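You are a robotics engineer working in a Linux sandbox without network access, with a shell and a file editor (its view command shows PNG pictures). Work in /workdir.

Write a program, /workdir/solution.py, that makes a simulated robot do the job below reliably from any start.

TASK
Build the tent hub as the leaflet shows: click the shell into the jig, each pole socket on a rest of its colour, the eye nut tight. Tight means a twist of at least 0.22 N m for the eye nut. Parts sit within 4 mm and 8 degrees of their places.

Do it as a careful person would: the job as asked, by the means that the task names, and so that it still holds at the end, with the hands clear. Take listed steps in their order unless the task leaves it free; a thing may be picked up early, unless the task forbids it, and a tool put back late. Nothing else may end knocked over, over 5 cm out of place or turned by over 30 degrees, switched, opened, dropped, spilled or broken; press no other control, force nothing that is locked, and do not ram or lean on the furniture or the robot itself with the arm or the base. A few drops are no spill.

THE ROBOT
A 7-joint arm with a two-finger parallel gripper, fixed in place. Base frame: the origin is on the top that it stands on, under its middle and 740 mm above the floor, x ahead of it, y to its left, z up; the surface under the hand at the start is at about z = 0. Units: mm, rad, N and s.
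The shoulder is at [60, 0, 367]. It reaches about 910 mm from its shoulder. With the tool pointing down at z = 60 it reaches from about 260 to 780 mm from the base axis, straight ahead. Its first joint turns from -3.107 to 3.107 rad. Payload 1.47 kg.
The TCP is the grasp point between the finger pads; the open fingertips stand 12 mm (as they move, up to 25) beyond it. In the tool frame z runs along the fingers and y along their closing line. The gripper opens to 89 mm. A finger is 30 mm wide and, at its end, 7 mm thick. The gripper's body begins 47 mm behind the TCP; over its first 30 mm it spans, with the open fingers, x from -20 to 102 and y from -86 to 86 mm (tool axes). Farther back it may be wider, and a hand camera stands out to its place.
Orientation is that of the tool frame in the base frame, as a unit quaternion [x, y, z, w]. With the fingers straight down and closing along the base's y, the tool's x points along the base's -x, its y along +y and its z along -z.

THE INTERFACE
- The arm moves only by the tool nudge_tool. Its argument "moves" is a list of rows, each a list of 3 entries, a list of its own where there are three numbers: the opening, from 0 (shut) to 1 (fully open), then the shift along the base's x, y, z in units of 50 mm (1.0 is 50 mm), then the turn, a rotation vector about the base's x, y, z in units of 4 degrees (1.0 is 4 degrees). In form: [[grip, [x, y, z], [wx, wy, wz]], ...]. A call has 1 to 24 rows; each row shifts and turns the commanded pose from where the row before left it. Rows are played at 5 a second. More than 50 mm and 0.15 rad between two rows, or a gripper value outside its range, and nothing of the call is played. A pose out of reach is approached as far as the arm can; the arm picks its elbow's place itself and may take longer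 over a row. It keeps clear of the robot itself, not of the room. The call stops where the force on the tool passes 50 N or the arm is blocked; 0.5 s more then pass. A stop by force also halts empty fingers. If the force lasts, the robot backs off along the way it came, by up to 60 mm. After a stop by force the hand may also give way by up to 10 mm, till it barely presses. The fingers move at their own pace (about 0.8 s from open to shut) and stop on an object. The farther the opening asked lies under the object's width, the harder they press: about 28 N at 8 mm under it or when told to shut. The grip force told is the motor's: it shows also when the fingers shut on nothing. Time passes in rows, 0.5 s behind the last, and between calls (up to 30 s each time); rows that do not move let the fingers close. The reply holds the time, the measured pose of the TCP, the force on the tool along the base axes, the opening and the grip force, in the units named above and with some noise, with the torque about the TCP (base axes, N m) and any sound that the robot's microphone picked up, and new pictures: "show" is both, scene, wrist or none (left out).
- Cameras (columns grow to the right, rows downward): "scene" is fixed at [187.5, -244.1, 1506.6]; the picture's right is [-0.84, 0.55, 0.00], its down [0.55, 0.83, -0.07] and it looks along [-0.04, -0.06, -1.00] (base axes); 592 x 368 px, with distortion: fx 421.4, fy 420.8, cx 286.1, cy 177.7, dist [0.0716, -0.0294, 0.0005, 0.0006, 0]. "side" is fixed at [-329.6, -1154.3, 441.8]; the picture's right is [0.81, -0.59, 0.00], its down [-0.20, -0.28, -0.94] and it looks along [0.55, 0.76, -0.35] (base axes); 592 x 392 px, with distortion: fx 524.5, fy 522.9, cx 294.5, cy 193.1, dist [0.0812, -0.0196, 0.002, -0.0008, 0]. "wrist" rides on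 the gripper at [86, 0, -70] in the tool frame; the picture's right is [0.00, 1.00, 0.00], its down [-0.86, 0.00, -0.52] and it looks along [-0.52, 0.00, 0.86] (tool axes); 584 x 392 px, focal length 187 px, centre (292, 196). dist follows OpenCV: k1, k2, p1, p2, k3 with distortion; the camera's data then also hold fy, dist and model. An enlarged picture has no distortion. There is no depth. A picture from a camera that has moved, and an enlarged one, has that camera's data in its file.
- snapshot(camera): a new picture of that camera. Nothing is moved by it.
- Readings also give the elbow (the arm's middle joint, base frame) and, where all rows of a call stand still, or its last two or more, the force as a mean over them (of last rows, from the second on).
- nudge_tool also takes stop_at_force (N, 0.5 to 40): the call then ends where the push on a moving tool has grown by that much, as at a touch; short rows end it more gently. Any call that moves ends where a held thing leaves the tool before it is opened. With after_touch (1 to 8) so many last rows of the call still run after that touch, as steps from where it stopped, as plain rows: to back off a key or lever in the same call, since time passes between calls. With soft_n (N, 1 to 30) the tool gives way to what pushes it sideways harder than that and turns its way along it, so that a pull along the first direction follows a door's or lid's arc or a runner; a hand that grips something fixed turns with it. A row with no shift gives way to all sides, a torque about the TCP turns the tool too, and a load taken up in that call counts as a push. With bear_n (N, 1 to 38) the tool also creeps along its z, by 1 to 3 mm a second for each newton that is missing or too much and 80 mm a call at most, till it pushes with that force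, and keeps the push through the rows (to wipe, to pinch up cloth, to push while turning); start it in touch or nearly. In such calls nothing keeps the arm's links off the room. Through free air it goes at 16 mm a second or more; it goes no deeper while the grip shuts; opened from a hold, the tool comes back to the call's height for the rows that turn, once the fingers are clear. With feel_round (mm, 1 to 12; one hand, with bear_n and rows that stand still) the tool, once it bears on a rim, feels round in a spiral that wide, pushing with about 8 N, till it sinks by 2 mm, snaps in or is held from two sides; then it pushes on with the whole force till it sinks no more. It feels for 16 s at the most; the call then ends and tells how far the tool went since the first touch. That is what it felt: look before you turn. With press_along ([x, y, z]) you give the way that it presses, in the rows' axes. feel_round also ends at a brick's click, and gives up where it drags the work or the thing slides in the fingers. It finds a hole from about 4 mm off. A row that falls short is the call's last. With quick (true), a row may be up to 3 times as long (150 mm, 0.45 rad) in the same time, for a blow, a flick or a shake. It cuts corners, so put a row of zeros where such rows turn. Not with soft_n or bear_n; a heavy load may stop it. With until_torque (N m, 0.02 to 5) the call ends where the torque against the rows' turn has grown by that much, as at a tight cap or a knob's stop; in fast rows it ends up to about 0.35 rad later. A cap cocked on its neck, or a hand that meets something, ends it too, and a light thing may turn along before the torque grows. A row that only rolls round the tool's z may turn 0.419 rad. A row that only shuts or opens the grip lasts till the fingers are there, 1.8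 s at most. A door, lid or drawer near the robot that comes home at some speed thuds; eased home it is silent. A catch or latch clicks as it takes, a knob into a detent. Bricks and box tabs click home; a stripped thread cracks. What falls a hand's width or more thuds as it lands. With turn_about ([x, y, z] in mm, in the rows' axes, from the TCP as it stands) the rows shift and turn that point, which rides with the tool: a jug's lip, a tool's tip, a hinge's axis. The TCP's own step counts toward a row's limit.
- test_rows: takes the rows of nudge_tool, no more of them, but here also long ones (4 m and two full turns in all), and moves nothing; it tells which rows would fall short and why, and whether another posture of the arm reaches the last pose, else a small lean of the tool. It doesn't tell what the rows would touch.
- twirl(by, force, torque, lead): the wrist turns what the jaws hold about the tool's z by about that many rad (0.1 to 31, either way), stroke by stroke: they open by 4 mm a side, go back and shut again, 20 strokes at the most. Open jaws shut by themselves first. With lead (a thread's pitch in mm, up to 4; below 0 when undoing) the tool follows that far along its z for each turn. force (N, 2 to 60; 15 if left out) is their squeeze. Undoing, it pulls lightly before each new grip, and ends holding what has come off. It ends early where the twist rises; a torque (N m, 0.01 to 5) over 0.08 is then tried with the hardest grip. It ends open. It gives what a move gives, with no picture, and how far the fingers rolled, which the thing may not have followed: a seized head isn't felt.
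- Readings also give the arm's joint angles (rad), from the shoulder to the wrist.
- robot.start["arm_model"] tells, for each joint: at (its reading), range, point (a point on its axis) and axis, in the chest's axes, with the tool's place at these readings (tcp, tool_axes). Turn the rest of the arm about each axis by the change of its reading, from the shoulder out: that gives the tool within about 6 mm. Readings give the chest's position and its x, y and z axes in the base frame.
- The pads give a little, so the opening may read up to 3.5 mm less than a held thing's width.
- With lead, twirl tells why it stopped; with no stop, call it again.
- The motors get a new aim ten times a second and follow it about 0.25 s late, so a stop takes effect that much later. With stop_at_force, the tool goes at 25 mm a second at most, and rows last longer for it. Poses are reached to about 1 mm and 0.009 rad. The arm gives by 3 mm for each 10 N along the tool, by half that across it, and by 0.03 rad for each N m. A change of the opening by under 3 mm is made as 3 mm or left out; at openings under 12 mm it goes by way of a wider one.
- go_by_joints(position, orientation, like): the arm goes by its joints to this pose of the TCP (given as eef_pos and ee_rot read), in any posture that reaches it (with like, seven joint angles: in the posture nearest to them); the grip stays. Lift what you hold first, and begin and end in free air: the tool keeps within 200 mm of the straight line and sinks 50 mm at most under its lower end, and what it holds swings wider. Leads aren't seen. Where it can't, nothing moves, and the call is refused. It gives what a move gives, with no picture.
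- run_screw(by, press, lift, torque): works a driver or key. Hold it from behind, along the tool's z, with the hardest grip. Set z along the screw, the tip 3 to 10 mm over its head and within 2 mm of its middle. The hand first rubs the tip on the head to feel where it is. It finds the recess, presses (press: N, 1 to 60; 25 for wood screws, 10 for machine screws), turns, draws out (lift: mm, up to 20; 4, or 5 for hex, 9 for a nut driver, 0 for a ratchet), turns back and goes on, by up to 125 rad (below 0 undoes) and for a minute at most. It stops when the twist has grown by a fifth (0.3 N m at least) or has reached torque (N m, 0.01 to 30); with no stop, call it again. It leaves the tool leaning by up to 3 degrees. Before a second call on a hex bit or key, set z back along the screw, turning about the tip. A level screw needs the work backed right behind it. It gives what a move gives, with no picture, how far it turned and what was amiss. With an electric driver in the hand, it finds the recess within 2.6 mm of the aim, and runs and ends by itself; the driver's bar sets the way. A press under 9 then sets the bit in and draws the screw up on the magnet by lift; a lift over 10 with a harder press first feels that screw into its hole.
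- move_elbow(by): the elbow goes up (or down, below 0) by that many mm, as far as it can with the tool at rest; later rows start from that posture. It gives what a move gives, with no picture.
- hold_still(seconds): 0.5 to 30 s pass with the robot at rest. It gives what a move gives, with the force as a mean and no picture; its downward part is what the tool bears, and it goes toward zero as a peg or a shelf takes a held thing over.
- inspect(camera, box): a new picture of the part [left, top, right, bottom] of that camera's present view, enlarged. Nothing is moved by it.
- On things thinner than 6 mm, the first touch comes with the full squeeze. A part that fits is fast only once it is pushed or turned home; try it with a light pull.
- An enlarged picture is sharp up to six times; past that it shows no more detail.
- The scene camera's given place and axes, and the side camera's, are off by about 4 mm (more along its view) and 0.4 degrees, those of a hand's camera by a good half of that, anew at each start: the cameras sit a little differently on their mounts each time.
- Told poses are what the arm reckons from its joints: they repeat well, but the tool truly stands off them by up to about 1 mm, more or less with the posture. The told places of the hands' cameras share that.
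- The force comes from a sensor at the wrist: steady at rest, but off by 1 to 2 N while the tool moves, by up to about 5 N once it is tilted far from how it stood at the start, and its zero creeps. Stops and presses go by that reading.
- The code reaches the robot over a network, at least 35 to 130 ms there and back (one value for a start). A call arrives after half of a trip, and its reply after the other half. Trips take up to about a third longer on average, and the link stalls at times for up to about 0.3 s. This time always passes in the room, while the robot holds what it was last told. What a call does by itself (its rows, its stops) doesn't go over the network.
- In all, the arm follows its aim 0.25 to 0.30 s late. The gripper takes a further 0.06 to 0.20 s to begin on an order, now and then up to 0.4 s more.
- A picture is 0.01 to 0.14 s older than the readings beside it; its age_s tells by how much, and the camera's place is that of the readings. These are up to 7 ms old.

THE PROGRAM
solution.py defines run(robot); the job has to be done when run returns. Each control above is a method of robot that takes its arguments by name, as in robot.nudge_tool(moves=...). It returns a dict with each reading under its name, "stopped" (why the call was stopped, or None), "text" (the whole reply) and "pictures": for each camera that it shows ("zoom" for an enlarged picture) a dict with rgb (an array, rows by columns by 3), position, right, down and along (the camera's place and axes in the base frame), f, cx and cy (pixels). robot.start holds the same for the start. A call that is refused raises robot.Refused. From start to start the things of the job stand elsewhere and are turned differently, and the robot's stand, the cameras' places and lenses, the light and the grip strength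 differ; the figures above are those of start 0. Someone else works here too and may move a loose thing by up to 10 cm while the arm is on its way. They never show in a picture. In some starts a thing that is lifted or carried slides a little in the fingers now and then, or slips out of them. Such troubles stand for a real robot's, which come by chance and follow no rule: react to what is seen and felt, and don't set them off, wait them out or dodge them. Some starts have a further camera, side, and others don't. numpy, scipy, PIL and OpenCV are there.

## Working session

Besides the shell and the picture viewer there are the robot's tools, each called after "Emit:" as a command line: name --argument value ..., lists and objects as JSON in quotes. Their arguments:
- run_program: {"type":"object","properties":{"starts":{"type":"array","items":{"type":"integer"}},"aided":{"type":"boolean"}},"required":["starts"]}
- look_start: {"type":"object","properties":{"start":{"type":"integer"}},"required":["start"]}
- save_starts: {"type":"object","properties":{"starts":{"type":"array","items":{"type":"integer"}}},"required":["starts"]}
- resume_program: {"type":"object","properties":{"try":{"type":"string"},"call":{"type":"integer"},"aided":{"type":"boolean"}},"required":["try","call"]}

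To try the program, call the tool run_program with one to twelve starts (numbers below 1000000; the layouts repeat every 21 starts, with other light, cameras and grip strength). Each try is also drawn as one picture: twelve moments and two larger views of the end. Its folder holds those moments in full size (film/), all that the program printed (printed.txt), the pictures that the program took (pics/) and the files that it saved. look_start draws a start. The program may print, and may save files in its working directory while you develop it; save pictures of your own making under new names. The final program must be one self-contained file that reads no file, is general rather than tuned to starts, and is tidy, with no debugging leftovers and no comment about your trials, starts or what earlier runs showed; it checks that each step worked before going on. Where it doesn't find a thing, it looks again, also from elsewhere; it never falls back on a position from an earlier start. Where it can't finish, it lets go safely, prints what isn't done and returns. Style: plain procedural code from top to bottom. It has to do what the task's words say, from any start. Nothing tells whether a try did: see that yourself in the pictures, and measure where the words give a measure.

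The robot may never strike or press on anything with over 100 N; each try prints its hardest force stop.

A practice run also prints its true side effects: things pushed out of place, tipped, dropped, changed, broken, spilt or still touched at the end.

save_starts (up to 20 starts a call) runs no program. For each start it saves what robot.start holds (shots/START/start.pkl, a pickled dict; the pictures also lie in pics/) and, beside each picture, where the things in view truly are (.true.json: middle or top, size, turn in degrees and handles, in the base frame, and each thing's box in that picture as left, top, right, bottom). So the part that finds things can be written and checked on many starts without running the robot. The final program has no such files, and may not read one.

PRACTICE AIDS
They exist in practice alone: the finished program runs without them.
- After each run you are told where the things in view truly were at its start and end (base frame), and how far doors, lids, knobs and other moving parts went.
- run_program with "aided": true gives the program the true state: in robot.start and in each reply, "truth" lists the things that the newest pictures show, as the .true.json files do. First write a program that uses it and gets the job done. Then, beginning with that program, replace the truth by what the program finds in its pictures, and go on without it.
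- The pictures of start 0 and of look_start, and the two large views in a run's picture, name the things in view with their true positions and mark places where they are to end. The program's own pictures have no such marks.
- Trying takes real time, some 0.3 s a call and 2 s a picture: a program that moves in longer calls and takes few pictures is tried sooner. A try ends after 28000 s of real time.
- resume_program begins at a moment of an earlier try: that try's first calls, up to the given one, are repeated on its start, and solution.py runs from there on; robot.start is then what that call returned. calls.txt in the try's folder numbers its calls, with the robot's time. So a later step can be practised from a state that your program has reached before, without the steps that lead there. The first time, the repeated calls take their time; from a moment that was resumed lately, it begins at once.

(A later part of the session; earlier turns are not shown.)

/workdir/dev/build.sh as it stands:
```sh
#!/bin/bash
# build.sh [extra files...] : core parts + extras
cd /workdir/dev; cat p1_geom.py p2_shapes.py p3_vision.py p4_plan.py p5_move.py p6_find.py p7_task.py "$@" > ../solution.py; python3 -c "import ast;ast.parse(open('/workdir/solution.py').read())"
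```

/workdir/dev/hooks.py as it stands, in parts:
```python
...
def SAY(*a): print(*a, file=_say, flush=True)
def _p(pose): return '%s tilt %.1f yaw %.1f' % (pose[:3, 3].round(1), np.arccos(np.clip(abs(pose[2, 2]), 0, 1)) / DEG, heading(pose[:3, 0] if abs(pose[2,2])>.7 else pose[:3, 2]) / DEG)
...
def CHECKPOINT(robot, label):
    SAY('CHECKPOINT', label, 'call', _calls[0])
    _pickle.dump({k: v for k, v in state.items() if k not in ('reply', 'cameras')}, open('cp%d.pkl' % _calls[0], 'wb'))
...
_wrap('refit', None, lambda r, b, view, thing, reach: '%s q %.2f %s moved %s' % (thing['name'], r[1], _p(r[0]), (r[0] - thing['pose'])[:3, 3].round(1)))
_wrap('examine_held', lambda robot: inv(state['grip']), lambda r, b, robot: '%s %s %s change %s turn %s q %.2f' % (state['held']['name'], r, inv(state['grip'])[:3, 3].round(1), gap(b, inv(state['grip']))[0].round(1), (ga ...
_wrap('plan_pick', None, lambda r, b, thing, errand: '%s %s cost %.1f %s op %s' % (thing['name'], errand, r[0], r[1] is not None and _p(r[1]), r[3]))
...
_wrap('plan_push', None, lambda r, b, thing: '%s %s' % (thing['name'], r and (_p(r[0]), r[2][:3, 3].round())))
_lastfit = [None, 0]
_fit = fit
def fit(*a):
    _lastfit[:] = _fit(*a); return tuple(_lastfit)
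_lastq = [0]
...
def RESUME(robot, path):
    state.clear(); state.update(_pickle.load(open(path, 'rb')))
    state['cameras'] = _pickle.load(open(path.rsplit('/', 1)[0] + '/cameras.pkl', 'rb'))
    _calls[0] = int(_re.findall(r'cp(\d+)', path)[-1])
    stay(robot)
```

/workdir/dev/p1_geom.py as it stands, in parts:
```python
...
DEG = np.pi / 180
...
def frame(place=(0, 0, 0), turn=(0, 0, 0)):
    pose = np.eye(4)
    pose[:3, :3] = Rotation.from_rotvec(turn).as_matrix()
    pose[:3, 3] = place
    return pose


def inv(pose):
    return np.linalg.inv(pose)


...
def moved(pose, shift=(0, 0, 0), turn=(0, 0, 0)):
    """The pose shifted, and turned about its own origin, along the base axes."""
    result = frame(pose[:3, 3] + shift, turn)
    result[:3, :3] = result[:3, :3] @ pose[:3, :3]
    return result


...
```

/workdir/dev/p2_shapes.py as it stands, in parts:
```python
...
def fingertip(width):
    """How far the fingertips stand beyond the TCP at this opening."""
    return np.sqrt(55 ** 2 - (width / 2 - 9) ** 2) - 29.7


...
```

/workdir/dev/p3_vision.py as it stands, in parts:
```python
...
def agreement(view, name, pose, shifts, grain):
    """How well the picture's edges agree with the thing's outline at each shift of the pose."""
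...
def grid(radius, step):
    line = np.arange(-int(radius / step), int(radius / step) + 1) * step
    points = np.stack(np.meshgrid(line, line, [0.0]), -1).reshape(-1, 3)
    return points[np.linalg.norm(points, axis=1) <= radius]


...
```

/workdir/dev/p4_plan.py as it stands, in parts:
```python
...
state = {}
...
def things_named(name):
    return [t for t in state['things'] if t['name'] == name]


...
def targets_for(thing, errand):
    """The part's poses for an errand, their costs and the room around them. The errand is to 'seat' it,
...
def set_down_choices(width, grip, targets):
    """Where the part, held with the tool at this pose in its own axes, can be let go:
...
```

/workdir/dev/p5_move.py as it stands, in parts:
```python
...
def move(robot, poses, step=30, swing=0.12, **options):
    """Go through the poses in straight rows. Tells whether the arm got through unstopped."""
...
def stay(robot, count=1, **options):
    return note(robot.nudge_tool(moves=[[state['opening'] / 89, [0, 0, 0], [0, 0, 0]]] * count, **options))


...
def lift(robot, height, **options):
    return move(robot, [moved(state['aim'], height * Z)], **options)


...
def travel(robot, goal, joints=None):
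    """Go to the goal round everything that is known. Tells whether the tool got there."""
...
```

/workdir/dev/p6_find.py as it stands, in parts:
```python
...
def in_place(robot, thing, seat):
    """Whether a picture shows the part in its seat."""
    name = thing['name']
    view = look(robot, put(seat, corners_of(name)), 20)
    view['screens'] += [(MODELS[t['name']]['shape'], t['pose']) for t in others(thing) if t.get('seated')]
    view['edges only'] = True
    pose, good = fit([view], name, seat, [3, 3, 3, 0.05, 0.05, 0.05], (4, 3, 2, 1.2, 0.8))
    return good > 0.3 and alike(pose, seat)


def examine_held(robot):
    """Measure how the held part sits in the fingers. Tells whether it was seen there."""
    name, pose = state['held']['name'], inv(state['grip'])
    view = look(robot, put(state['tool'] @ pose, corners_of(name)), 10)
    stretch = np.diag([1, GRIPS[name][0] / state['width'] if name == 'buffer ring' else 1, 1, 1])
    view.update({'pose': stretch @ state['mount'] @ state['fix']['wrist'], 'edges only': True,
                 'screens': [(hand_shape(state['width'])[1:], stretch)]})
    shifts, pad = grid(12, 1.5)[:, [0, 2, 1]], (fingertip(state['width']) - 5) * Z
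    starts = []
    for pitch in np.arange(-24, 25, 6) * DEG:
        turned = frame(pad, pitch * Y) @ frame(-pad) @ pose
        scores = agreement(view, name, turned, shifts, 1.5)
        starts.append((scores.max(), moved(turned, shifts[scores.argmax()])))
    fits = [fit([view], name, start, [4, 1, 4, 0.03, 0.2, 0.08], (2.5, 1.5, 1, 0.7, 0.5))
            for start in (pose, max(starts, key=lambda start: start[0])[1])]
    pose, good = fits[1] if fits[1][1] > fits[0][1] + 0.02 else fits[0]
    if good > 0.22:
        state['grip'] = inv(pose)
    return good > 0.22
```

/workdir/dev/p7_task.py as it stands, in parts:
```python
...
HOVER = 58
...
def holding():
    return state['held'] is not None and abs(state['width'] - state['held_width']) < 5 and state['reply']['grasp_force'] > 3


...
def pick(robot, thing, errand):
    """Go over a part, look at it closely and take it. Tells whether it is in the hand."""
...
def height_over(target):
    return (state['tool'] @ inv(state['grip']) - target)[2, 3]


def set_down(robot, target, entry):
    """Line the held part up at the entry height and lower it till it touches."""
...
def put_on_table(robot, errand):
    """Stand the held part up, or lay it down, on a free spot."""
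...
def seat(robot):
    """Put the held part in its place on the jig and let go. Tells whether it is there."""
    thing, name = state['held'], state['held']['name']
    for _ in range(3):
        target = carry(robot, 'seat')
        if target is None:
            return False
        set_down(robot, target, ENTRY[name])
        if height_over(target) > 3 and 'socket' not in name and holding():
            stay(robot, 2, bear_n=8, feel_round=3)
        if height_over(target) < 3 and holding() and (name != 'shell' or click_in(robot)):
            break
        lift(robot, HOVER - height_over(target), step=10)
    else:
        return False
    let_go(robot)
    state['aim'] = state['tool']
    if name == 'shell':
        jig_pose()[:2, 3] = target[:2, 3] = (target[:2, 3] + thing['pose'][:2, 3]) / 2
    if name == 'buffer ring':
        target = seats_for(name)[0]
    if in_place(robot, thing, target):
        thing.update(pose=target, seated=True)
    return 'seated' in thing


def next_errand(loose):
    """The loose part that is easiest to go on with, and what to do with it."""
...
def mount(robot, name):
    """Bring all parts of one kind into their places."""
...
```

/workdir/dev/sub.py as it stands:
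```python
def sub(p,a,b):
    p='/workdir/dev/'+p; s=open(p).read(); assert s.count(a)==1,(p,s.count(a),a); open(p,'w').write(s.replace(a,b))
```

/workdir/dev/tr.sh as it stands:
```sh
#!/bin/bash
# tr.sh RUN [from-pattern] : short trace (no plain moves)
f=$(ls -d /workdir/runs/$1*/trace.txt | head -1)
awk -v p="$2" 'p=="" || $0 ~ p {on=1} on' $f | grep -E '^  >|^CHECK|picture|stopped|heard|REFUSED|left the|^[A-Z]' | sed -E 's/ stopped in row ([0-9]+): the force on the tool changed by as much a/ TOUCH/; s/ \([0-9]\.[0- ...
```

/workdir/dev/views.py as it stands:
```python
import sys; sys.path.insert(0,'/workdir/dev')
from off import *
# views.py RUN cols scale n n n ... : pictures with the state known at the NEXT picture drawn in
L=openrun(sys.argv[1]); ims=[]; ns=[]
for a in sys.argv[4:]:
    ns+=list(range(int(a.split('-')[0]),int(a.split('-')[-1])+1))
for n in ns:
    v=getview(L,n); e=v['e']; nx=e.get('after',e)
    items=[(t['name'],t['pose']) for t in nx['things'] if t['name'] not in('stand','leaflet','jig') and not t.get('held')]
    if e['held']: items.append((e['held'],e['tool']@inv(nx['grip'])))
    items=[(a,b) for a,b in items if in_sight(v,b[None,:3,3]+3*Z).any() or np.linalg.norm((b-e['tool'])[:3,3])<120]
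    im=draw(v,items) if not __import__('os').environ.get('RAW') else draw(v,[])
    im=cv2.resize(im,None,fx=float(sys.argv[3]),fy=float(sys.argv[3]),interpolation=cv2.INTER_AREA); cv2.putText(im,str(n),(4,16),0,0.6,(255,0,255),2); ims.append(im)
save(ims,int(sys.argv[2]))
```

Emit:
run_program --starts '[1]'

```text
start 1: the program crashed; ended at 479 s after 267 calls; force stops 0; side effects: none; picture: runs/017_start1/film.png
truly, at the start (base frame, mm): buffer ring middle [621.0, -496.0, 9.0], turned -28.0 degrees; blue pole socket middle [130.0, 288.0, 9.0], turned 5.0 degrees; blue pole socket middle [316.0, -130.0, 9.0], turned 90.0 degrees; blue pole socket middle [288.0, 154.0, 17.0], turned -135.0 degrees; blue pole socket middle [267.0, -65.0, 9.0], turned 170.0 degrees; red pole socket middle [238.0, 160.0, 17.0], turned 45.0 degrees; red pole socket middle [468.0, 85.0, 9.0], turned 23.0 degrees; hub cover middle [697.0, -178.0, 9.0], turned -77.0 degrees; thick washer middle [836.0, -228.0, 4.0], turned -169.0 degrees; hub shell middle [376.0, -263.0, 33.0], turned -16.0 degrees; eye nut middle [672.0, -342.0, 9.0], turned -102.0 degrees; socket rest middle [283.0, 120.0, 9.0], turned -45.0 degrees; leaflet middle [699.0, 105.0, 133.0], turned -44.0 degrees
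truly, at the end (base frame, mm): buffer ring middle [487.0, -78.0, 26.0], turned 1.0 degrees; blue pole socket middle [537.0, -126.0, 26.0], turned -45.0 degrees; blue pole socket middle [439.0, -29.0, 26.0], turned 135.0 degrees; blue pole socket middle [555.0, -59.0, 26.0], turned 15.0 degrees; blue pole socket middle [507.0, -10.0, 26.0], turned 75.0 degrees; red pole socket middle [423.0, -96.0, 26.0], turned -165.0 degrees; red pole socket middle [471.0, -144.0, 26.0], turned -105.0 degrees; hub cover middle [488.0, -77.0, 45.0], turned -77.0 degrees; thick washer middle [564.0, -89.0, 16.0], turned -28.0 degrees; hub shell middle [488.0, -78.0, 38.0], turned 15.0 degrees; eye nut middle [672.0, -342.0, 9.0], turned -102.0 degrees; leaflet middle [699.0, 105.0, 133.0], turned -44.0 degrees; socket rest middle [283.0, 120.0, 9.0], turned -45.0 degrees
Traceback (most recent call last):
  File "solution.py", line 1461, in run
    _run(_Robot(robot))
    ~~~~^^^^^^^^^^^^^^^
  File "solution.py", line 1374, in run
    mount(robot,name)
    ~~~~~^^^^^^^^^^^^
  File "solution.py", line 1354, in mount
    raise RuntimeError(f'the {name} could not be fitted')
RuntimeError: the washer could not be fitted
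```

```bash
cd /workdir; W=190 dev/tr.sh 017 'handle red' | grep -v -E 'plan_pick|> pick.*True|TOUCH' | awk '!s[$0]++' | head -120
```

```text
CHECKPOINT handle red socket call 67
[p27]   > refit red socket q 0.58 [467.8  84.6   8.9] tilt 89.9 yaw 23.0 moved [ 1.2  0.5 -0. ]
[p28]   > examine_held red socket True [-5.4  0.1 20.6] change [-0.2  0.1  0.7] turn [ 0.  -0.5 -0.3] q 0.65
82 nudge 11 {'stop_at_force': 4} t170 [ 470.2 -147.6   47. ] F [0.0, -0.3, 0.4] T 0.01 w 18.2 28.3  stopped in row 11: the force on the tool changed by as much  
  > set_down left -0.1 part [ 470.8 -145.5   25.9] tilt 88.6 yaw -104.8 target [ 471.1 -145.6   26. ] tilt 88.5 yaw -104.8
[p29]   > in_place red socket True q 0.57 off [0.1 0.  0.1] turn [-1.2  0.4 -0.1]
CHECKPOINT handle red socket call 85
[p30]   > refit red socket q 0.57 [237.6 159.7  17. ] tilt 90.0 yaw 45.0 moved [-2.1  4.2 -0. ]
  > refit socket rest q 0.40 [283.2 119.9  -0. ] tilt 0.0 yaw -44.7 moved [ 1.6  1.1 -0. ]
  > refit blue socket q 0.54 [288.7 154.6  17. ] tilt 89.8 yaw -134.5 moved [-0.   2.4 -0. ]
[p31]   > examine_held red socket True [-10.5   0.1  18.5] change [-0.2  0.1  0.3] turn [-0.  -0.2  0. ] q 0.64
100 nudge 11 {'stop_at_force': 4} t200 [412.  -99.1  45. ] F [0.1, 0.2, 0.5] T 0.0 w 18.2 27.8  stopped in row 11: the force on the tool changed by as much  
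  > set_down left 0.7 part [422.5 -97.2  26.7] tilt 88.3 yaw -164.8 target [422.1 -97.   26. ] tilt 88.5 yaw -164.8
[p32]   > in_place red socket True q 0.57 off [0.4 0.3 0.2] turn [-0.3  1.2 -0.2]
CHECKPOINT handle blue socket call 103
[p33]   > refit blue socket q 0.53 [ 316.2 -132.     9. ] tilt 89.9 yaw 90.4 moved [ 0.7 -0.4  0. ]
  > refit blue socket q 0.61 [267.5 -66.2   9. ] tilt 89.9 yaw 169.9 moved [-0.2  0.5 -0. ]
[p34]   > examine_held blue socket True [ 3.9  0.  19.9] change [-1.   0.   0.9] turn [-0.  -0.8 -0.2] q 0.61
117 nudge 11 {'stop_at_force': 4} t228 [437.1 -25.9  46.8] F [0.1, 0.1, 1.0] T -0.01 w 18.2 28.0  stopped in row 11: the force on the tool changed by as much  
  > set_down left 1.1 part [440.3 -30.2  27.1] tilt 88.5 yaw 135.0 target [439.7 -30.2  26. ] tilt 88.5 yaw 135.2
[p35]   > in_place blue socket True q 0.47 off [ 0.8 -0.8  1.4] turn [ 1.2  1.2 -0.3]
CHECKPOINT handle blue socket call 120
[p36]   > refit blue socket q 0.46 [268.4 -66.9   9. ] tilt 89.9 yaw 170.4 moved [ 0.9 -0.7  0. ]
[p37]   > examine_held blue socket True [ 5.1  0.1 17.7] change [ 0.1  0.1 -0.6] turn [-0.   0.7 -0.2] q 0.63
137 nudge 11 {'stop_at_force': 4} t262 [508.3  -5.7  45.1] F [-0.2, 0.4, 0.8] T 0.0 w 18.2 28.0  stopped in row 11: the force on the tool changed by as much  
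  > set_down left 1.5 part [506.8 -12.   27.5] tilt 88.5 yaw 75.2 target [506.3 -12.1  26. ] tilt 88.5 yaw 75.2
[p38]   > in_place blue socket False q 0.53 off [-0.  -2.   3.3] turn [ 0.4 -0.2 -0. ]
CHECKPOINT handle blue socket call 140
[p39]   > refit blue socket q 0.45 [506.4 -10.8  27.5] tilt 88.5 yaw 74.4 moved [-0.4  1.3 -0. ]
  > pick blue socket seat False
CHECKPOINT handle blue socket call 143
[p40]   > refit blue socket q 0.52 [130.4 287.    9. ] tilt 90.0 yaw 5.4 moved [ 0.5  2.5 -0. ]
[p41]   > examine_held blue socket True [-2.7  0.1 22.3] change [ 0.9  0.1 -1.4] turn [-0.   0.9 -0.2] q 0.46
159 nudge 11 {'stop_at_force': 4} t300 [ 544.2 -133.1   49.7] F [0.2, 0.0, 0.1] T 0.02 w 18.2 27.6  stopped in row 10: the force on the tool changed by as much  
  > set_down left 3.1 part [ 537.8 -127.9   29.1] tilt 88.4 yaw -44.9 target [ 537.7 -127.5   26. ] tilt 88.5 yaw -44.8
[p42]   > examine_held blue socket True [-2.1  0.1 23.3] change [0.6 0.  1. ] turn [-0.   0.7 -0. ] q 0.51
165 nudge 11 {'stop_at_force': 4} t310 [ 544.5 -133.1   50.9] F [0.0, 0.2, 0.4] T 0.04 w 18.2 28.2  stopped in row 11: the force on the tool changed by as much  
  > set_down left 3.2 part [ 538.1 -128.1   29.2] tilt 88.6 yaw -44.8 target [ 537.7 -127.5   26. ] tilt 88.5 yaw -44.8
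[p43]   > examine_held blue socket True [-2.   0.1 23.2] change [ 0.1  0.  -0.1] turn [-0.  0.  0.] q 0.52
171 nudge 11 {'stop_at_force': 4} t319 [ 543.6 -132.4   50.7] F [0.4, 0.3, 0.2] T 0.01 w 18.2 27.8  stopped in row 10: the force on the tool changed by as much  
  > set_down left 3.0 part [ 537.3 -127.5   29. ] tilt 88.7 yaw -44.8 target [ 537.7 -127.5   26. ] tilt 88.5 yaw -44.8
[p44]   > examine_held blue socket True [-2.7  0.1 24. ] change [-0.7 -0.   0.8] turn [-0.  -0.2 -0. ] q 0.68
  > set_down left 1.7 part [ 376.9 -264.    10.7] tilt 89.9 yaw -79.8 target [ 377.  -263.8    9. ] tilt 90.0 yaw -80.0
CHECKPOINT handle blue socket call 179
[p45]   > refit blue socket q 0.54 [ 376.8 -262.9    9. ] tilt 90.0 yaw -79.7 moved [-0.   1.1 -1.7]
[p46]   > examine_held blue socket True [-4.5  0.2 18.2] change [ 0.5  0.2 -0.4] turn [-0.   0.1 -0.4] q 0.63
192 nudge 11 {'stop_at_force': 4} t353 [ 542.  -130.6   45.5] F [-0.2, 0.1, 0.8] T -0.02 w 18.2 28.2  stopped in row 11: the force on the tool changed by as much  
  > set_down left 1.3 part [ 538.3 -128.4   27.4] tilt 88.9 yaw -44.7 target [ 537.7 -127.5   26. ] tilt 88.5 yaw -44.8
[p47]   > in_place blue socket True q 0.56 off [-0.5 -0.1 -0.3] turn [-0.6 -0.6  0. ]
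CHECKPOINT handle blue socket call 195
[p48]   > refit blue socket q 0.48 [288.5 154.   17. ] tilt 90.0 yaw -134.6 moved [-0.2 -0.6  0. ]
  > refit socket rest q 0.47 [282.9 119.6  -0. ] tilt 0.1 yaw -44.8 moved [-0.2 -0.3 -0. ]
[p49]   > examine_held blue socket True [10.1  0.1 17.4] change [ 0.6  0.  -0.8] turn [-0.   0.8 -0.3] q 0.57
209 nudge 11 {'stop_at_force': 4} t382 [565.6 -58.4  45. ] F [-0.1, 0.2, 0.9] T -0.01 w 17.5 27.8  stopped in row 11: the force on the tool changed by as much  
  > set_down left 1.8 part [555.1 -60.6  27.8] tilt 88.6 yaw 15.2 target [555.3 -60.8  26. ] tilt 88.5 yaw 15.2
[p50]   > in_place blue socket True q 0.49 off [-0.6  0.6  0.4] turn [ 0.5 -1.9 -0.1]
CHECKPOINT handle cover call 212
[p51]   > refit cover q 0.56 [ 696.7 -179.     0. ] tilt 0.0 yaw -0.0 moved [ 0.1 -0.7 -0. ]
[p52]   > examine_held cover True [ 0.3  0.1 29.7] change [ 0.3  0.1 -0.6] turn [ 0.  -0.4  0. ] q 0.62
225 nudge 19 {'stop_at_force': 4} t411 [488.7 -77.7  65.9] F [0.1, 0.3, 1.1] T 0.0 w 37.3 27.5  stopped in row 19: the force on the tool changed by as much  
  > set_down left -0.0 part [489.1 -79.   36.2] tilt 0.1 yaw 0.3 target [488.7 -78.9  36.2] tilt 0.0 yaw 0.2
[p53]   > in_place cover True q 0.61 off [-0.4  0.4 -0.2] turn [-0.1  0.5 -0. ]
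CHECKPOINT handle washer call 228
[p54]   > refit washer q 0.64 [ 835.4 -229.    -0. ] tilt 0.0 yaw 0.0 moved [ 3.4 -2.7  0. ]
[p55]   > examine_held washer True [-17.3   0.1  29.5] change [-1.5  0.1  2.1] turn [-0.1 -5.1 -0.4] q 0.77
  > set_down left 14.0 part [488.4 -79.1  67.7] tilt 0.3 yaw -0.0 target [488.7 -78.9  53.7] tilt 0.0 yaw 0.2
[p56]   > in_place washer False q 0.20 off [ 3.5 -1.5  2.2] turn [-0.1  0.3 -0.1]
CHECKPOINT handle washer call 245
[p57]   > refit washer q 0.63 [564.3 -89.9  12. ] tilt 0.0 yaw -0.0 moved [ 27.1  -1.5 -24.8]
  > pick washer seat False
CHECKPOINT handle washer call 249
  > plan_push washer None
[p58]   > adopt washer [563.7 -89.7  11.8] tilt 0.2 yaw 0.0 best left: []
  > adopt  best left: []
  > survey missing []
CHECKPOINT handle washer call 252
[p59]   > adopt washer [563.8 -89.7  11.9] tilt 0.1 yaw 0.0 best left: []
CHECKPOINT handle washer call 255
[p60]   > adopt washer [563.8 -89.7  11.9] tilt 0.1 yaw -0.0 best left: []
CHECKPOINT handle washer call 258
[p61]   > adopt washer [563.8 -89.7  11.9] tilt 0.1 yaw -0.0 best left: []
CHECKPOINT handle washer call 261
[p62]   > adopt washer [563.8 -89.7  11.9] tilt 0.1 yaw -0.0 best left: []
CHECKPOINT handle washer call 264
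[p63]   > adopt washer [563.8 -89.7  11.9] tilt 0.1 yaw 0.0 best left: []
```

```bash
cd /workdir; awk '/handle washer call 228/,/handle washer call 252/' runs/017_start1/trace.txt | cut -c1-330;  python3 dev/views.py 017 3 0.8 34 37 38 41 42 44 52 53 54 55 56 57
```

```text
CHECKPOINT handle washer call 228
  > plan_pick washer seat cost 8.0 [ 829.  -226.3   30.8] tilt 35.0 yaw -0.1 op 41.8 (0.4s)
229 go_by   t417 [ 828.7 -225.1   88.8] F [0.8, 0.3, 0.5] T -0.05 w 46.5 0.0 [-0.43  1.23  0.22  1.06  0.11  0.3  -0.51]  
230 nudge 1  t418 [ 828.9 -225.3   89.2] F [0.7, 0.5, 0.0] T -0.04 w 41.6 0.0   mean force: [0.8, 0.39, 0.15]
231 picture 54 wrist zoom 3.5
  > refit washer q 0.64 [ 835.4 -229.    -0. ] tilt 0.0 yaw 0.0 moved [ 3.4 -2.7  0. ] (0.1s)
  > plan_pick washer seat cost 8.0 [ 832.4 -228.4   30.9] tilt 35.0 yaw -10.0 op 41.8 (0.5s)
232 nudge 2  t420 [ 832.4 -227.8   88.6] F [0.7, 0.4, 0.3] T -0.05 w 41.6 0.0   
233 nudge 4 {'stop_at_force': 6} t422 [ 832.4 -227.2   50.7] F [0.6, 0.3, 0.5] T -0.04 w 41.6 0.1   
234 nudge 7 {'stop_at_force': 5} t424 [ 832.9 -227.3   31.4] F [0.8, 0.4, 0.5] T -0.04 w 41.6 0.1   
235 nudge 1  t426 [ 832.9 -227.4   31.5] F [0.7, 0.2, 0.4] T -0.03 w 30.0 27.2   mean force: [0.69, 0.28, 0.39]
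236 nudge 4  t427 [ 832.6 -227.1   66.3] F [0.8, 0.4, -0.3] T -0.05 w 30.0 28.1   
  > pick washer seat True (1.3s)
237 go_by   t430 [485.6 -77.7 143.5] F [0.8, 0.4, -0.4] T -0.03 w 30.0 27.7 [-0.78  0.29  0.39  2.77 -0.4  -0.47 -0.12]  
238 picture 55 wrist zoom 5.3
  > examine_held washer True [-17.3   0.1  29.5] change [-1.5  0.1  2.1] turn [-0.1 -5.1 -0.4] q 0.77 (0.1s)
239 nudge 3  t432 [483.2 -76.6 145.2] F [0.9, 0.2, -0.1] T -0.03 w 30.0 27.8   
240 nudge 4 {'stop_at_force': 8} t434 [483.1 -76.8 105.9] F [0.7, 0.4, 0.0] T -0.06 w 30.0 28.3   
241 nudge 10 {'stop_at_force': 4} t436 [483.1 -76.8 101.4] F [0.1, 0.3, 0.3] T -0.05 w 30.0 27.7  stopped in row 4: the force on the tool changed by as much a 
  > set_down left 14.0 part [488.4 -79.1  67.7] tilt 0.3 yaw -0.0 target [488.7 -78.9  53.7] tilt 0.0 yaw 0.2 (0.0s)
242 nudge 2 {'bear_n': 8, 'feel_round': 3} t447 [530.9 -86.4  70.3] F [1.0, 0.3, 3.7] T -0.03 w 30.0 27.6   mean force: [-0.77, 0.15, 3.98] | the tool went since the first touch: [47.2, -9.4, -30.7]
243 nudge 1  t449 [530.6 -85.9  68.5] F [0.9, 0.2, 0.4] T -0.03 w 38.0 0.1   mean force: [0.94, 0.22, 1.01]
244 nudge 5  t450 [530.5 -86.2 126.8] F [0.8, 0.2, 0.0] T -0.03 w 38.0 0.1   
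245 picture 56 wrist zoom 4.6
  > in_place washer False q 0.20 off [ 3.5 -1.5  2.2] turn [-0.1  0.3 -0.1] (0.0s)
  > plan_pick washer seat cost 7.1 [539.9 -88.5  65. ] tilt 7.0 yaw 0.2 op 41.8 (0.4s)
CHECKPOINT handle washer call 245
  > plan_pick washer seat cost 7.1 [539.9 -88.5  65. ] tilt 7.0 yaw 0.2 op 41.8 (0.4s)
246 go_by   t453 [558.2 -79.2 125.3] F [0.4, 0.3, -0.1] T -0.01 w 38.0 0.0 [-0.31  0.36  0.14  2.38  0.07  0.11 -0.18]  
247 go_by   t455 [540.2 -87.  122.6] F [0.2, -0.1, -0.1] T 0.01 w 38.0 0.0 [-0.16  0.46 -0.02  2.05 -0.02  0.76 -0.16]  
248 nudge 1  t456 [539.9 -87.6 122.8] F [0.1, -0.1, -0.3] T 0.01 w 41.9 0.2   mean force: [0.1, -0.09, -0.27]
249 picture 57 wrist zoom 3.3
  > refit washer q 0.63 [564.3 -89.9  12. ] tilt 0.0 yaw -0.0 moved [ 27.1  -1.5 -24.8] (0.1s)
  > plan_pick washer seat cost inf False op None (0.3s)
  > pick washer seat False (1.1s)
  > plan_pick washer seat cost inf False op None (0.3s)
  > plan_pick washer shift cost inf False op None (0.4s)
CHECKPOINT handle washer call 249
  > plan_push washer None (0.5s)
250 go_by   t459 [495.4 -76.4 230.3] F [0.3, 0.2, 0.0] T 0.0 w 41.9 0.0 [-0.14  0.04 -0.04  2.29  0.    0.8  -0.  ]  
251 nudge 1  t461 [495.5 -76.4 230. ] F [0.0, 0.0, -0.1] T 0.0 w 88.8 0.0   mean force: [0.1, 0.05, -0.17]
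252 picture 58 wrist zoom 2.0
  > adopt washer [563.7 -89.7  11.8] tilt 0.2 yaw 0.0 best left: [] (0.0s)
  > adopt  best left: [] (0.0s)
  > survey missing [] (0.0s)
  > plan_pick washer seat cost inf False op None (0.3s)
  > plan_pick washer shift cost inf False op None (0.4s)
CHECKPOINT handle washer call 252
```

View /workdir/pics/a.png

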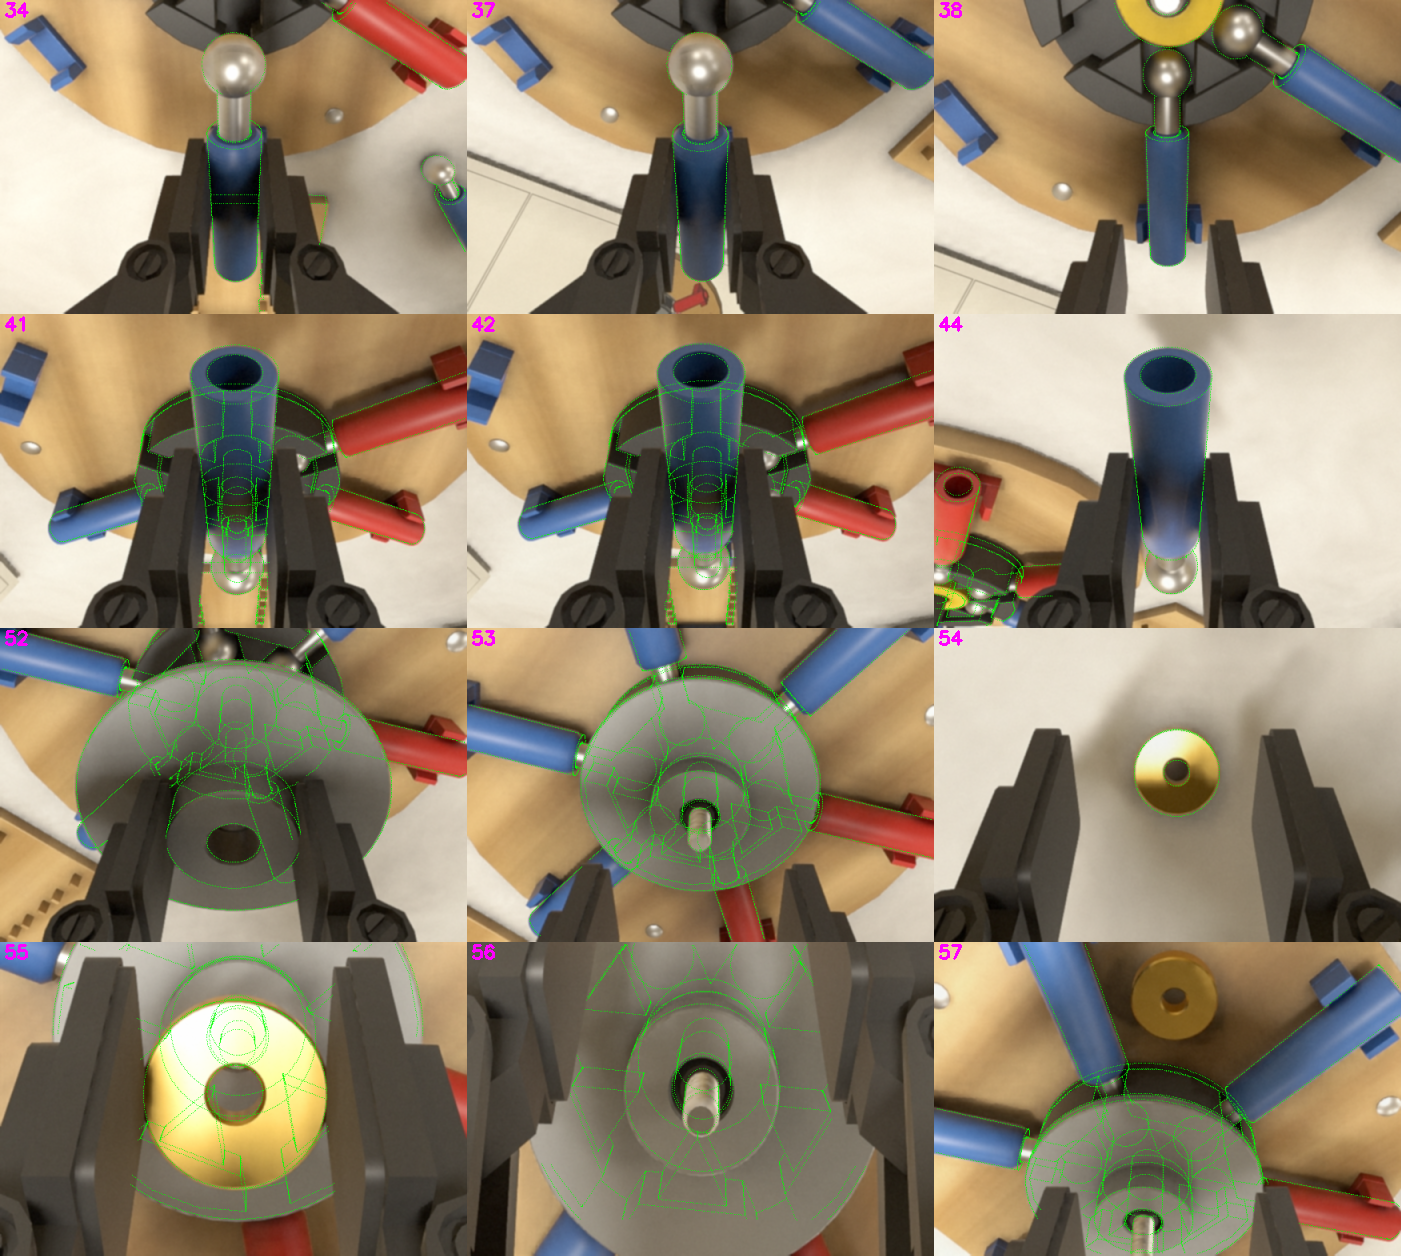

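```bash
cd /workdir; python3 - <<'EOF'
import sys; sys.path.insert(0,'/workdir/dev')
from sub import sub
s=open('/workdir/dev/p6_find.py').read()
a=s.index("    shifts, pad = grid(12")
s=s[:a]+'''    snug, good = fit([view], name, pose, [0.2] * 3 + [0.005] * 3, (1.5, 1, 0.7, 0.5))
    shifts, pad = grid(15, 1.5)[:, [0, 2, 1]], (fingertip(state['width']) - 5) * Z
    starts = []
    for pitch in np.arange(-30, 31, 6) * DEG:
        turned = frame(pad, pitch * Y) @ frame(-pad) @ pose
        scores = agreement(view, name, turned, shifts, 1.5)
        starts.append((scores.max(), moved(turned, shifts[scores.argmax()])))
    slid, better = max((fit([view], name, start, [1, 0.5, 1, 0.02, 0.05, 0.05], (2.5, 1.5, 1, 0.7, 0.5))
                        for start in (pose, max(starts, key=lambda start: start[0])[1])), key=lambda result: result[1])
    if max(good, better) > 0.25:
        state['grip'] = inv(slid if better > good + 0.1 else snug)
    return max(good, better) > 0.25
'''
open('/workdir/dev/p6_find.py','w').write(s)
sub('p6_find.py',"[3, 3, 3, 0.05, 0.05, 0.05], (4, 3, 2, 1.2, 0.8))","[3, 3, 0.2, 0.01, 0.01, 0.05], (4, 3, 2, 1.2, 0.8))")
sub('p7_task.py',"stay(robot, 2, bear_n=8, feel_round=3)","stay(robot, 2, bear_n=8, feel_round=3, press_along=[0, 0, -1])")
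sub('p7_task.py',"if height_over(target) < 3 and holding() and","if -4 < height_over(target) < (5 if 'socket' in name else 3) and holding() and")
sub('hooks.py',"change %s turn %s q %.2f' % (","change %s turn %s q %s' % (")
sub('hooks.py',"/ DEG).round(1), _lastq[0]))","/ DEG).round(1), np.round(_qs[-3:], 2)))")
sub('hooks.py',"_lastfit[:] = _fit(*a); return","_lastfit[:] = _fit(*a); _qs.append(_lastfit[1]); return")
sub('hooks.py',"_lastfit = [None, 0]","_lastfit = [None, 0]; _qs = []")
EOF
cat > dev/x6.py <<'EOF'

def run(robot):
    RESUME(robot,'/workdir/runs/017_start1/cp228.pkl')
    mount(robot,'washer')
    CHECKPOINT(robot,'before nut')
    thing,errand=next_errand(things_named('eye nut'))
    if pick(robot,thing,errand):
        put_on_table(robot,errand)
        CHECKPOINT(robot,'nut stood')
        if pick(robot,thing,'seat'):
            examine_held(robot)
            CHECKPOINT(robot,'nut held')
EOF
dev/build.sh x6.py hooks.py
```

```text
(no output)
```

Emit:
resume_program --try "017_start1" --call 228

```text
start 1: the program ran to its end; ended at 499 s after 47 calls; force stops 0; side effects: hub nut is still touched; picture: runs/018_start1/film.png
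truly, at the start (base frame, mm): buffer ring middle [621.0, -496.0, 9.0], turned -28.0 degrees; blue pole socket middle [130.0, 288.0, 9.0], turned 5.0 degrees; blue pole socket middle [316.0, -130.0, 9.0], turned 90.0 degrees; blue pole socket middle [288.0, 154.0, 17.0], turned -135.0 degrees; blue pole socket middle [267.0, -65.0, 9.0], turned 170.0 degrees; red pole socket middle [238.0, 160.0, 17.0], turned 45.0 degrees; red pole socket middle [468.0, 85.0, 9.0], turned 23.0 degrees; hub cover middle [697.0, -178.0, 9.0], turned -77.0 degrees; thick washer middle [836.0, -228.0, 4.0], turned -169.0 degrees; hub shell middle [376.0, -263.0, 33.0], turned -16.0 degrees; eye nut middle [672.0, -342.0, 9.0], turned -102.0 degrees; socket rest middle [283.0, 120.0, 9.0], turned -45.0 degrees; leaflet middle [699.0, 105.0, 133.0], turned -44.0 degrees
truly, at the end (base frame, mm): buffer ring middle [487.0, -78.0, 26.0], turned 1.0 degrees; blue pole socket middle [537.0, -126.0, 26.0], turned -45.0 degrees; blue pole socket middle [439.0, -29.0, 26.0], turned 135.0 degrees; blue pole socket middle [555.0, -59.0, 26.0], turned 15.0 degrees; blue pole socket middle [507.0, -10.0, 26.0], turned 75.0 degrees; red pole socket middle [423.0, -96.0, 26.0], turned -165.0 degrees; red pole socket middle [471.0, -144.0, 26.0], turned -105.0 degrees; hub cover middle [488.0, -78.0, 45.0], turned -77.0 degrees; thick washer middle [488.0, -78.0, 58.0], turned -169.0 degrees; hub shell middle [488.0, -78.0, 38.0], turned 15.0 degrees; eye nut middle [569.0, -329.0, 62.0], turned -40.0 degrees; leaflet middle [699.0, 105.0, 133.0], turned -44.0 degrees
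```

```bash
cd /workdir; cat runs/018_start1/trace.txt | cut -c1-250;  python3 dev/views.py 018 3 0.8 0-6
```

```text
229 nudge 1  t415 [487.9 -77.7 123.4] F [0.1, 0.0, 0.1] T 0.0 w 46.5 0.1   mean force: [0.1, -0.01, 0.13]
  > plan_pick washer seat cost 8.0 [ 829.  -226.3   30.8] tilt 35.0 yaw -0.1 op 41.8 (0.5s)
CHECKPOINT handle washer call 229
  > plan_pick washer seat cost 8.0 [ 829.  -226.3   30.8] tilt 35.0 yaw -0.1 op 41.8 (0.4s)
230 go_by   t418 [ 829.3 -225.    89.3] F [0.7, 0.3, 0.3] T -0.05 w 46.5 0.1 [-0.43  1.23  0.21  1.06  0.11  0.29 -0.51]  
231 nudge 1  t419 [ 829.2 -225.4   88.9] F [0.7, 0.6, 0.2] T -0.06 w 41.6 0.1   mean force: [0.74, 0.53, 0.1]
232 picture 0 wrist zoom 3.5
  > refit washer q 0.62 [ 835.4 -228.8   -0. ] tilt 0.0 yaw 0.0 moved [ 3.3 -2.5  0. ] (0.1s)
  > plan_pick washer seat cost 8.0 [ 832.4 -228.2   30.9] tilt 35.0 yaw -10.0 op 41.8 (0.4s)
233 nudge 2  t421 [ 832.6 -227.1   89.2] F [0.6, 0.4, 0.1] T -0.04 w 41.6 0.1   
234 nudge 4 {'stop_at_force': 6} t423 [ 832.4 -226.8   51.2] F [0.7, 0.5, 0.4] T -0.04 w 41.6 0.0   
235 nudge 7 {'stop_at_force': 5} t425 [ 832.8 -227.    30.8] F [0.8, 0.4, 0.5] T -0.04 w 41.6 0.0   
236 nudge 1  t426 [ 832.8 -227.    30.8] F [1.0, 0.3, 0.9] T -0.03 w 30.0 27.9   mean force: [0.8, 0.32, 0.71]
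237 nudge 4  t428 [ 831.9 -226.5   65.2] F [0.7, 0.3, -0.2] T -0.03 w 30.0 27.8   
  > pick washer seat True (1.2s)
238 go_by   t431 [486.3 -77.7 143.1] F [1.1, 0.4, -0.5] T -0.02 w 30.0 27.4 [-0.78  0.29  0.39  2.78 -0.38 -0.48 -0.13]  
239 picture 1 wrist zoom 5.3
  > examine_held washer True [-15.8   0.1  28.6] change [-0.4  0.1  1.8] turn [ 0.  -2.1  0.1] q [0.47 0.73 0.74] (0.1s)
240 nudge 3  t433 [483.7 -76.4 143.3] F [0.5, 0.4, 0.0] T -0.04 w 30.0 27.5   
241 nudge 4 {'stop_at_force': 8} t435 [484.6 -77.  104.6] F [0.7, 0.5, 0.0] T -0.05 w 30.0 28.1   
242 nudge 10 {'stop_at_force': 4} t436 [483.8 -76.6  99.9] F [0.2, 0.5, -0.4] T -0.05 w 30.0 27.8  stopped in row 4: the force on the tool changed by as much a 
  > set_down left 13.8 part [488.3 -78.7  67.5] tilt 0.1 yaw 0.2 target [488.7 -78.9  53.7] tilt 0.0 yaw 0.2 (0.0s)
243 nudge 2 {'bear_n': 8, 'feel_round': 3, 'press_along': array([ 0,  0, -1])} t446 [482.6 -77.7  83.8] F [0.8, 1.0, 0.5] T -0.01 w 30.0 27.9  stopped in row 2: it sank and bears again, or is held from t mean force: [-0.75, 0.5, 6.82] | the tool went
244 nudge 1  t448 [482.6 -77.9  83.7] F [0.7, 0.2, 0.3] T -0.01 w 38.0 0.0   mean force: [0.72, 0.29, 0.3]
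245 nudge 5  t449 [482.1 -77.7 141.6] F [0.8, 0.2, 0.1] T -0.03 w 38.0 0.0   
246 picture 2 wrist zoom 5.5
  > in_place washer True q 0.71 off [-1.7 -0.  -0. ] turn [ 0.  0. -0.] (0.0s)
CHECKPOINT before nut call 246
  > plan_pick eye nut stand cost 8.2 [ 658.2 -339.2   27.1] tilt 60.0 yaw -7.6 op 50.8 (1.2s)
  > plan_pick eye nut stand cost 8.2 [ 658.2 -339.2   27.1] tilt 60.0 yaw -7.6 op 50.8 (1.1s)
247 go_by   t455 [ 659.  -337.2   85. ] F [1.3, 0.3, 0.1] T -0.05 w 38.0 0.0 [-1.27  1.3   0.75  1.83 -0.38 -0.51 -0.73]  
248 nudge 1  t457 [ 658.5 -338.2   85.2] F [1.2, 0.3, 0.2] T -0.06 w 50.8 0.0   mean force: [1.24, 0.29, 0.18]
249 picture 3 wrist zoom 2.8
  > refit eye nut q 0.52 [ 697.3 -348.6   15. ] tilt 76.0 yaw 167.9 moved [-1.6 -4.  -0. ] (0.3s)
  > plan_pick eye nut stand cost 7.1 [ 658.  -340.2   27.9] tilt 56.0 yaw -12.2 op 50.8 (1.1s)
250 nudge 1  t460 [ 657.5 -340.1   86.1] F [1.0, 0.3, 0.3] T -0.06 w 50.8 0.1   
251 nudge 4 {'stop_at_force': 6} t463 [ 657.7 -339.2   47.6] F [1.0, 0.1, 0.3] T -0.04 w 50.8 0.1   
252 nudge 7 {'stop_at_force': 5} t465 [ 658.1 -338.7   28.2] F [1.2, 0.1, 0.3] T -0.04 w 50.8 0.0   
253 nudge 1  t467 [ 658.1 -338.7   28.3] F [1.2, 0.2, 0.6] T -0.04 w 38.9 27.5   mean force: [1.08, 0.24, 0.49]
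254 nudge 4  t468 [ 658.1 -338.2   63.8] F [1.0, 0.0, -0.7] T -0.02 w 38.9 27.5   
  > pick eye nut stand True (2.8s)
255 nudge 1  t470 [ 658.  -338.1   78.3] F [1.1, 0.2, -0.6] T -0.05 w 38.9 27.0   
256 go_by   t472 [ 638.  -277.4   85.3] F [0.6, 0.2, -0.9] T -0.02 w 38.9 27.7 [-0.88  0.83  0.41  1.83 -0.24  0.19 -0.75]  
257 go_by   t473 [ 591.6 -295.2   90.9] F [0.1, -0.4, -0.5] T -0.01 w 38.9 27.8 [-0.44  0.79 -0.    1.61 -0.3   0.77 -0.93]  
258 go_by   t474 [ 580.2 -314.6   97.5] F [-0.1, -0.6, 0.2] T -0.03 w 38.9 27.1 [-0.07  1.05 -0.37  1.29 -0.38  1.17 -0.98]  
259 picture 4 wrist zoom 3.5
  > examine_held eye nut True [12.1  0.4 41.6] change [0.6 0.3 0.7] turn [-0.1  0.   0.4] q [0.38 0.59 0.39] (0.1s)
260 nudge 1  t476 [ 580.5 -314.2   97.9] F [-0.4, -0.5, 0.1] T 0.0 w 38.9 28.3   
261 nudge 5 {'stop_at_force': 8} t478 [ 580.6 -314.2   52. ] F [-0.3, -0.6, 0.0] T 0.0 w 38.9 27.7   
262 nudge 7 {'stop_at_force': 4} t480 [ 580.9 -314.5   40. ] F [-0.4, -0.6, 1.1] T -0.01 w 38.9 27.8  stopped in row 7: the force on the tool changed by as much a 
  > set_down left -0.2 part [ 568.7 -330.2    1.1] tilt 5.9 yaw -40.2 target [ 568.4 -330.     1.3] tilt 6.0 yaw -40.0 (0.0s)
263 nudge 1  t482 [ 580.9 -314.4   40. ] F [-0.4, -0.6, 0.9] T 0.0 w 46.9 0.0   mean force: [-0.4, -0.59, 0.94]
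264 nudge 5  t483 [ 580.2 -314.4   98.4] F [-0.5, -0.6, 0.4] T 0.0 w 46.9 0.1   
CHECKPOINT nut stood call 264
  > plan_pick eye nut seat cost 1.7 [ 565.6 -333.9   48.6] tilt 5.9 yaw -40.2 op 20 (0.3s)
265 nudge 2  t485 [ 579.6 -313.5  127.8] F [-0.4, -0.4, 0.5] T 0.0 w 19.5 0.1   
266 go_by   t487 [ 565.5 -333.   128.5] F [0.1, 0.2, -0.4] T 0.0 w 19.5 0.0 [-0.67  0.7   0.07  1.65  0.08  0.79  0.03]  
267 nudge 1  t488 [ 565.9 -333.   106.9] F [0.2, 0.1, -0.1] T 0.0 w 19.5 0.0   
268 nudge 1  t489 [ 565.9 -332.5  106.6] F [0.0, 0.2, -0.1] T -0.01 w 19.5 0.0   mean force: [0.03, 0.2, -0.16]
269 picture 5 wrist zoom 3.0
  > refit eye nut q 0.45 [ 568.8 -330.7    0.3] tilt 1.6 yaw -40.3 moved [ 0.1 -0.5 -0.7] (0.5s)
  > plan_pick eye nut seat cost 1.5 [ 568.4 -329.9   46.5] tilt 0.4 yaw -40.3 op 20 (0.3s)
270 nudge 1  t491 [ 568.3 -329.6  105.3] F [-0.2, 0.0, -0.1] T 0.0 w 19.5 0.1   
271 nudge 4 {'stop_at_force': 6} t494 [ 568.6 -328.4   66.9] F [-0.1, -0.1, -0.1] T 0.0 w 19.5 0.1   
272 nudge 7 {'stop_at_force': 5} t496 [ 568.5 -328.6   46.5] F [0.0, -0.1, 0.0] T 0.01 w 19.5 0.0   
273 nudge 1  t498 [ 568.4 -328.6   46.3] F [-0.2, 0.1, -0.1] T 0.01 w 7.9 27.9   mean force: [-0.04, 0.03, -0.04]
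274 nudge 4  t499 [ 568.6 -328.4   81.7] F [0.0, 0.1, -0.8] T 0.0 w 7.9 28.0   
  > pick eye nut seat True (1.4s)
275 picture 6 wrist zoom 3.6
  > examine_held eye nut True [ 1.1  0.1 45.9] change [-0.1  0.  -0. ] turn [-0. -0. -0.] q [0.6  0.59 0.54] (0.1s)
CHECKPOINT nut held call 275
```

View /workdir/pics/a.png

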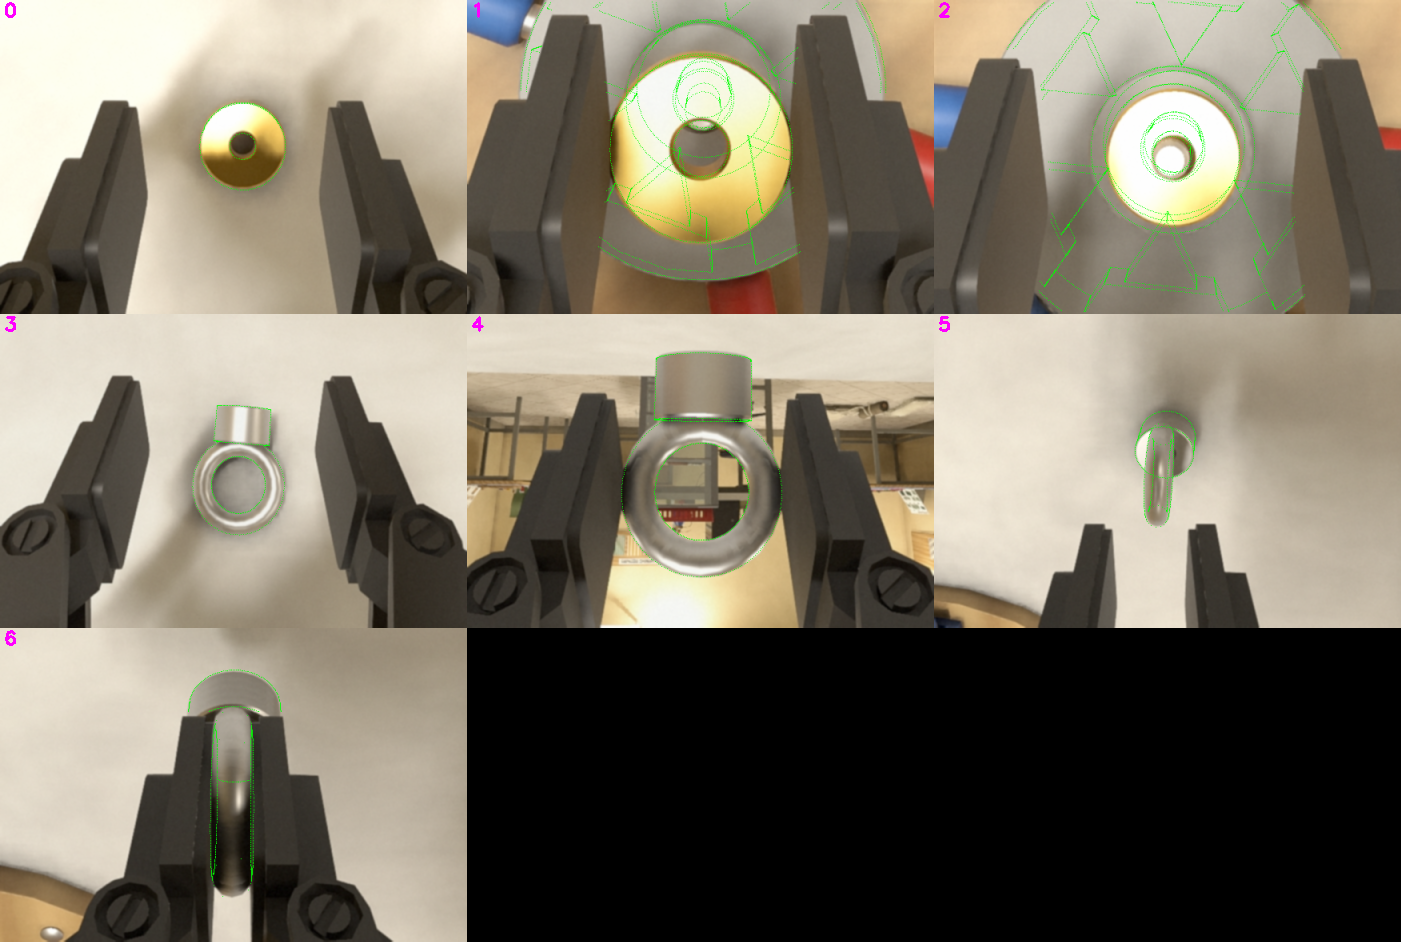

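```bash
cd /workdir
cat > dev/x7.py <<'EOF'

def turn_by(robot, angle, axis_point, step=0.4, lead=1.25, **options):
    count=int(np.ceil(abs(angle)/step))
    poses=[frame(axis_point+lead*a/2/np.pi*Z,a*Z)@frame(-axis_point)@state['aim'] for a in np.linspace(0,angle,count+1)[1:]]
    return move(robot,poses,swing=0.419,**options)
def run(robot):
    RESUME(robot,'/workdir/runs/018_start1/cp275.pkl')
    targets=targets_for(state['held'],'seat')
    for i in range(2):
        choices=set_down_choices(8,state['grip'],targets)
        _,target,joints=min(choices,key=lambda c:abs(c[2][6]+2.5))
        travel(robot,moved(target@state['grip'],HOVER*Z),joints); examine_held(robot)
    set_down(robot,target,12)
    CHECKPOINT(robot,'touch')
    stay(robot,2,bear_n=8,feel_round=3); SAY('LEFT',height_over(target),_p(state['tool']@inv(state['grip'])))
    state['aim']=state['tool']
    examine_held(robot)
    for i in range(5):
        c=(state['aim']@inv(state['grip']))[:3,3]
        try:
            turn_by(robot,-0.8,c,step=0.14,lead=0,bear_n=5)
        except robot.Refused: break
        SAY('LEFT',height_over(target),_p(state['tool']@inv(state['grip'])),state['joints'][6])
    CHECKPOINT(robot,'turned')
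    state['aim']=state['tool']
    lift(robot,6,step=1,stop_at_force=4)
    examine_held(robot)
EOF
dev/build.sh x7.py hooks.py
```

```text
(no output)
```

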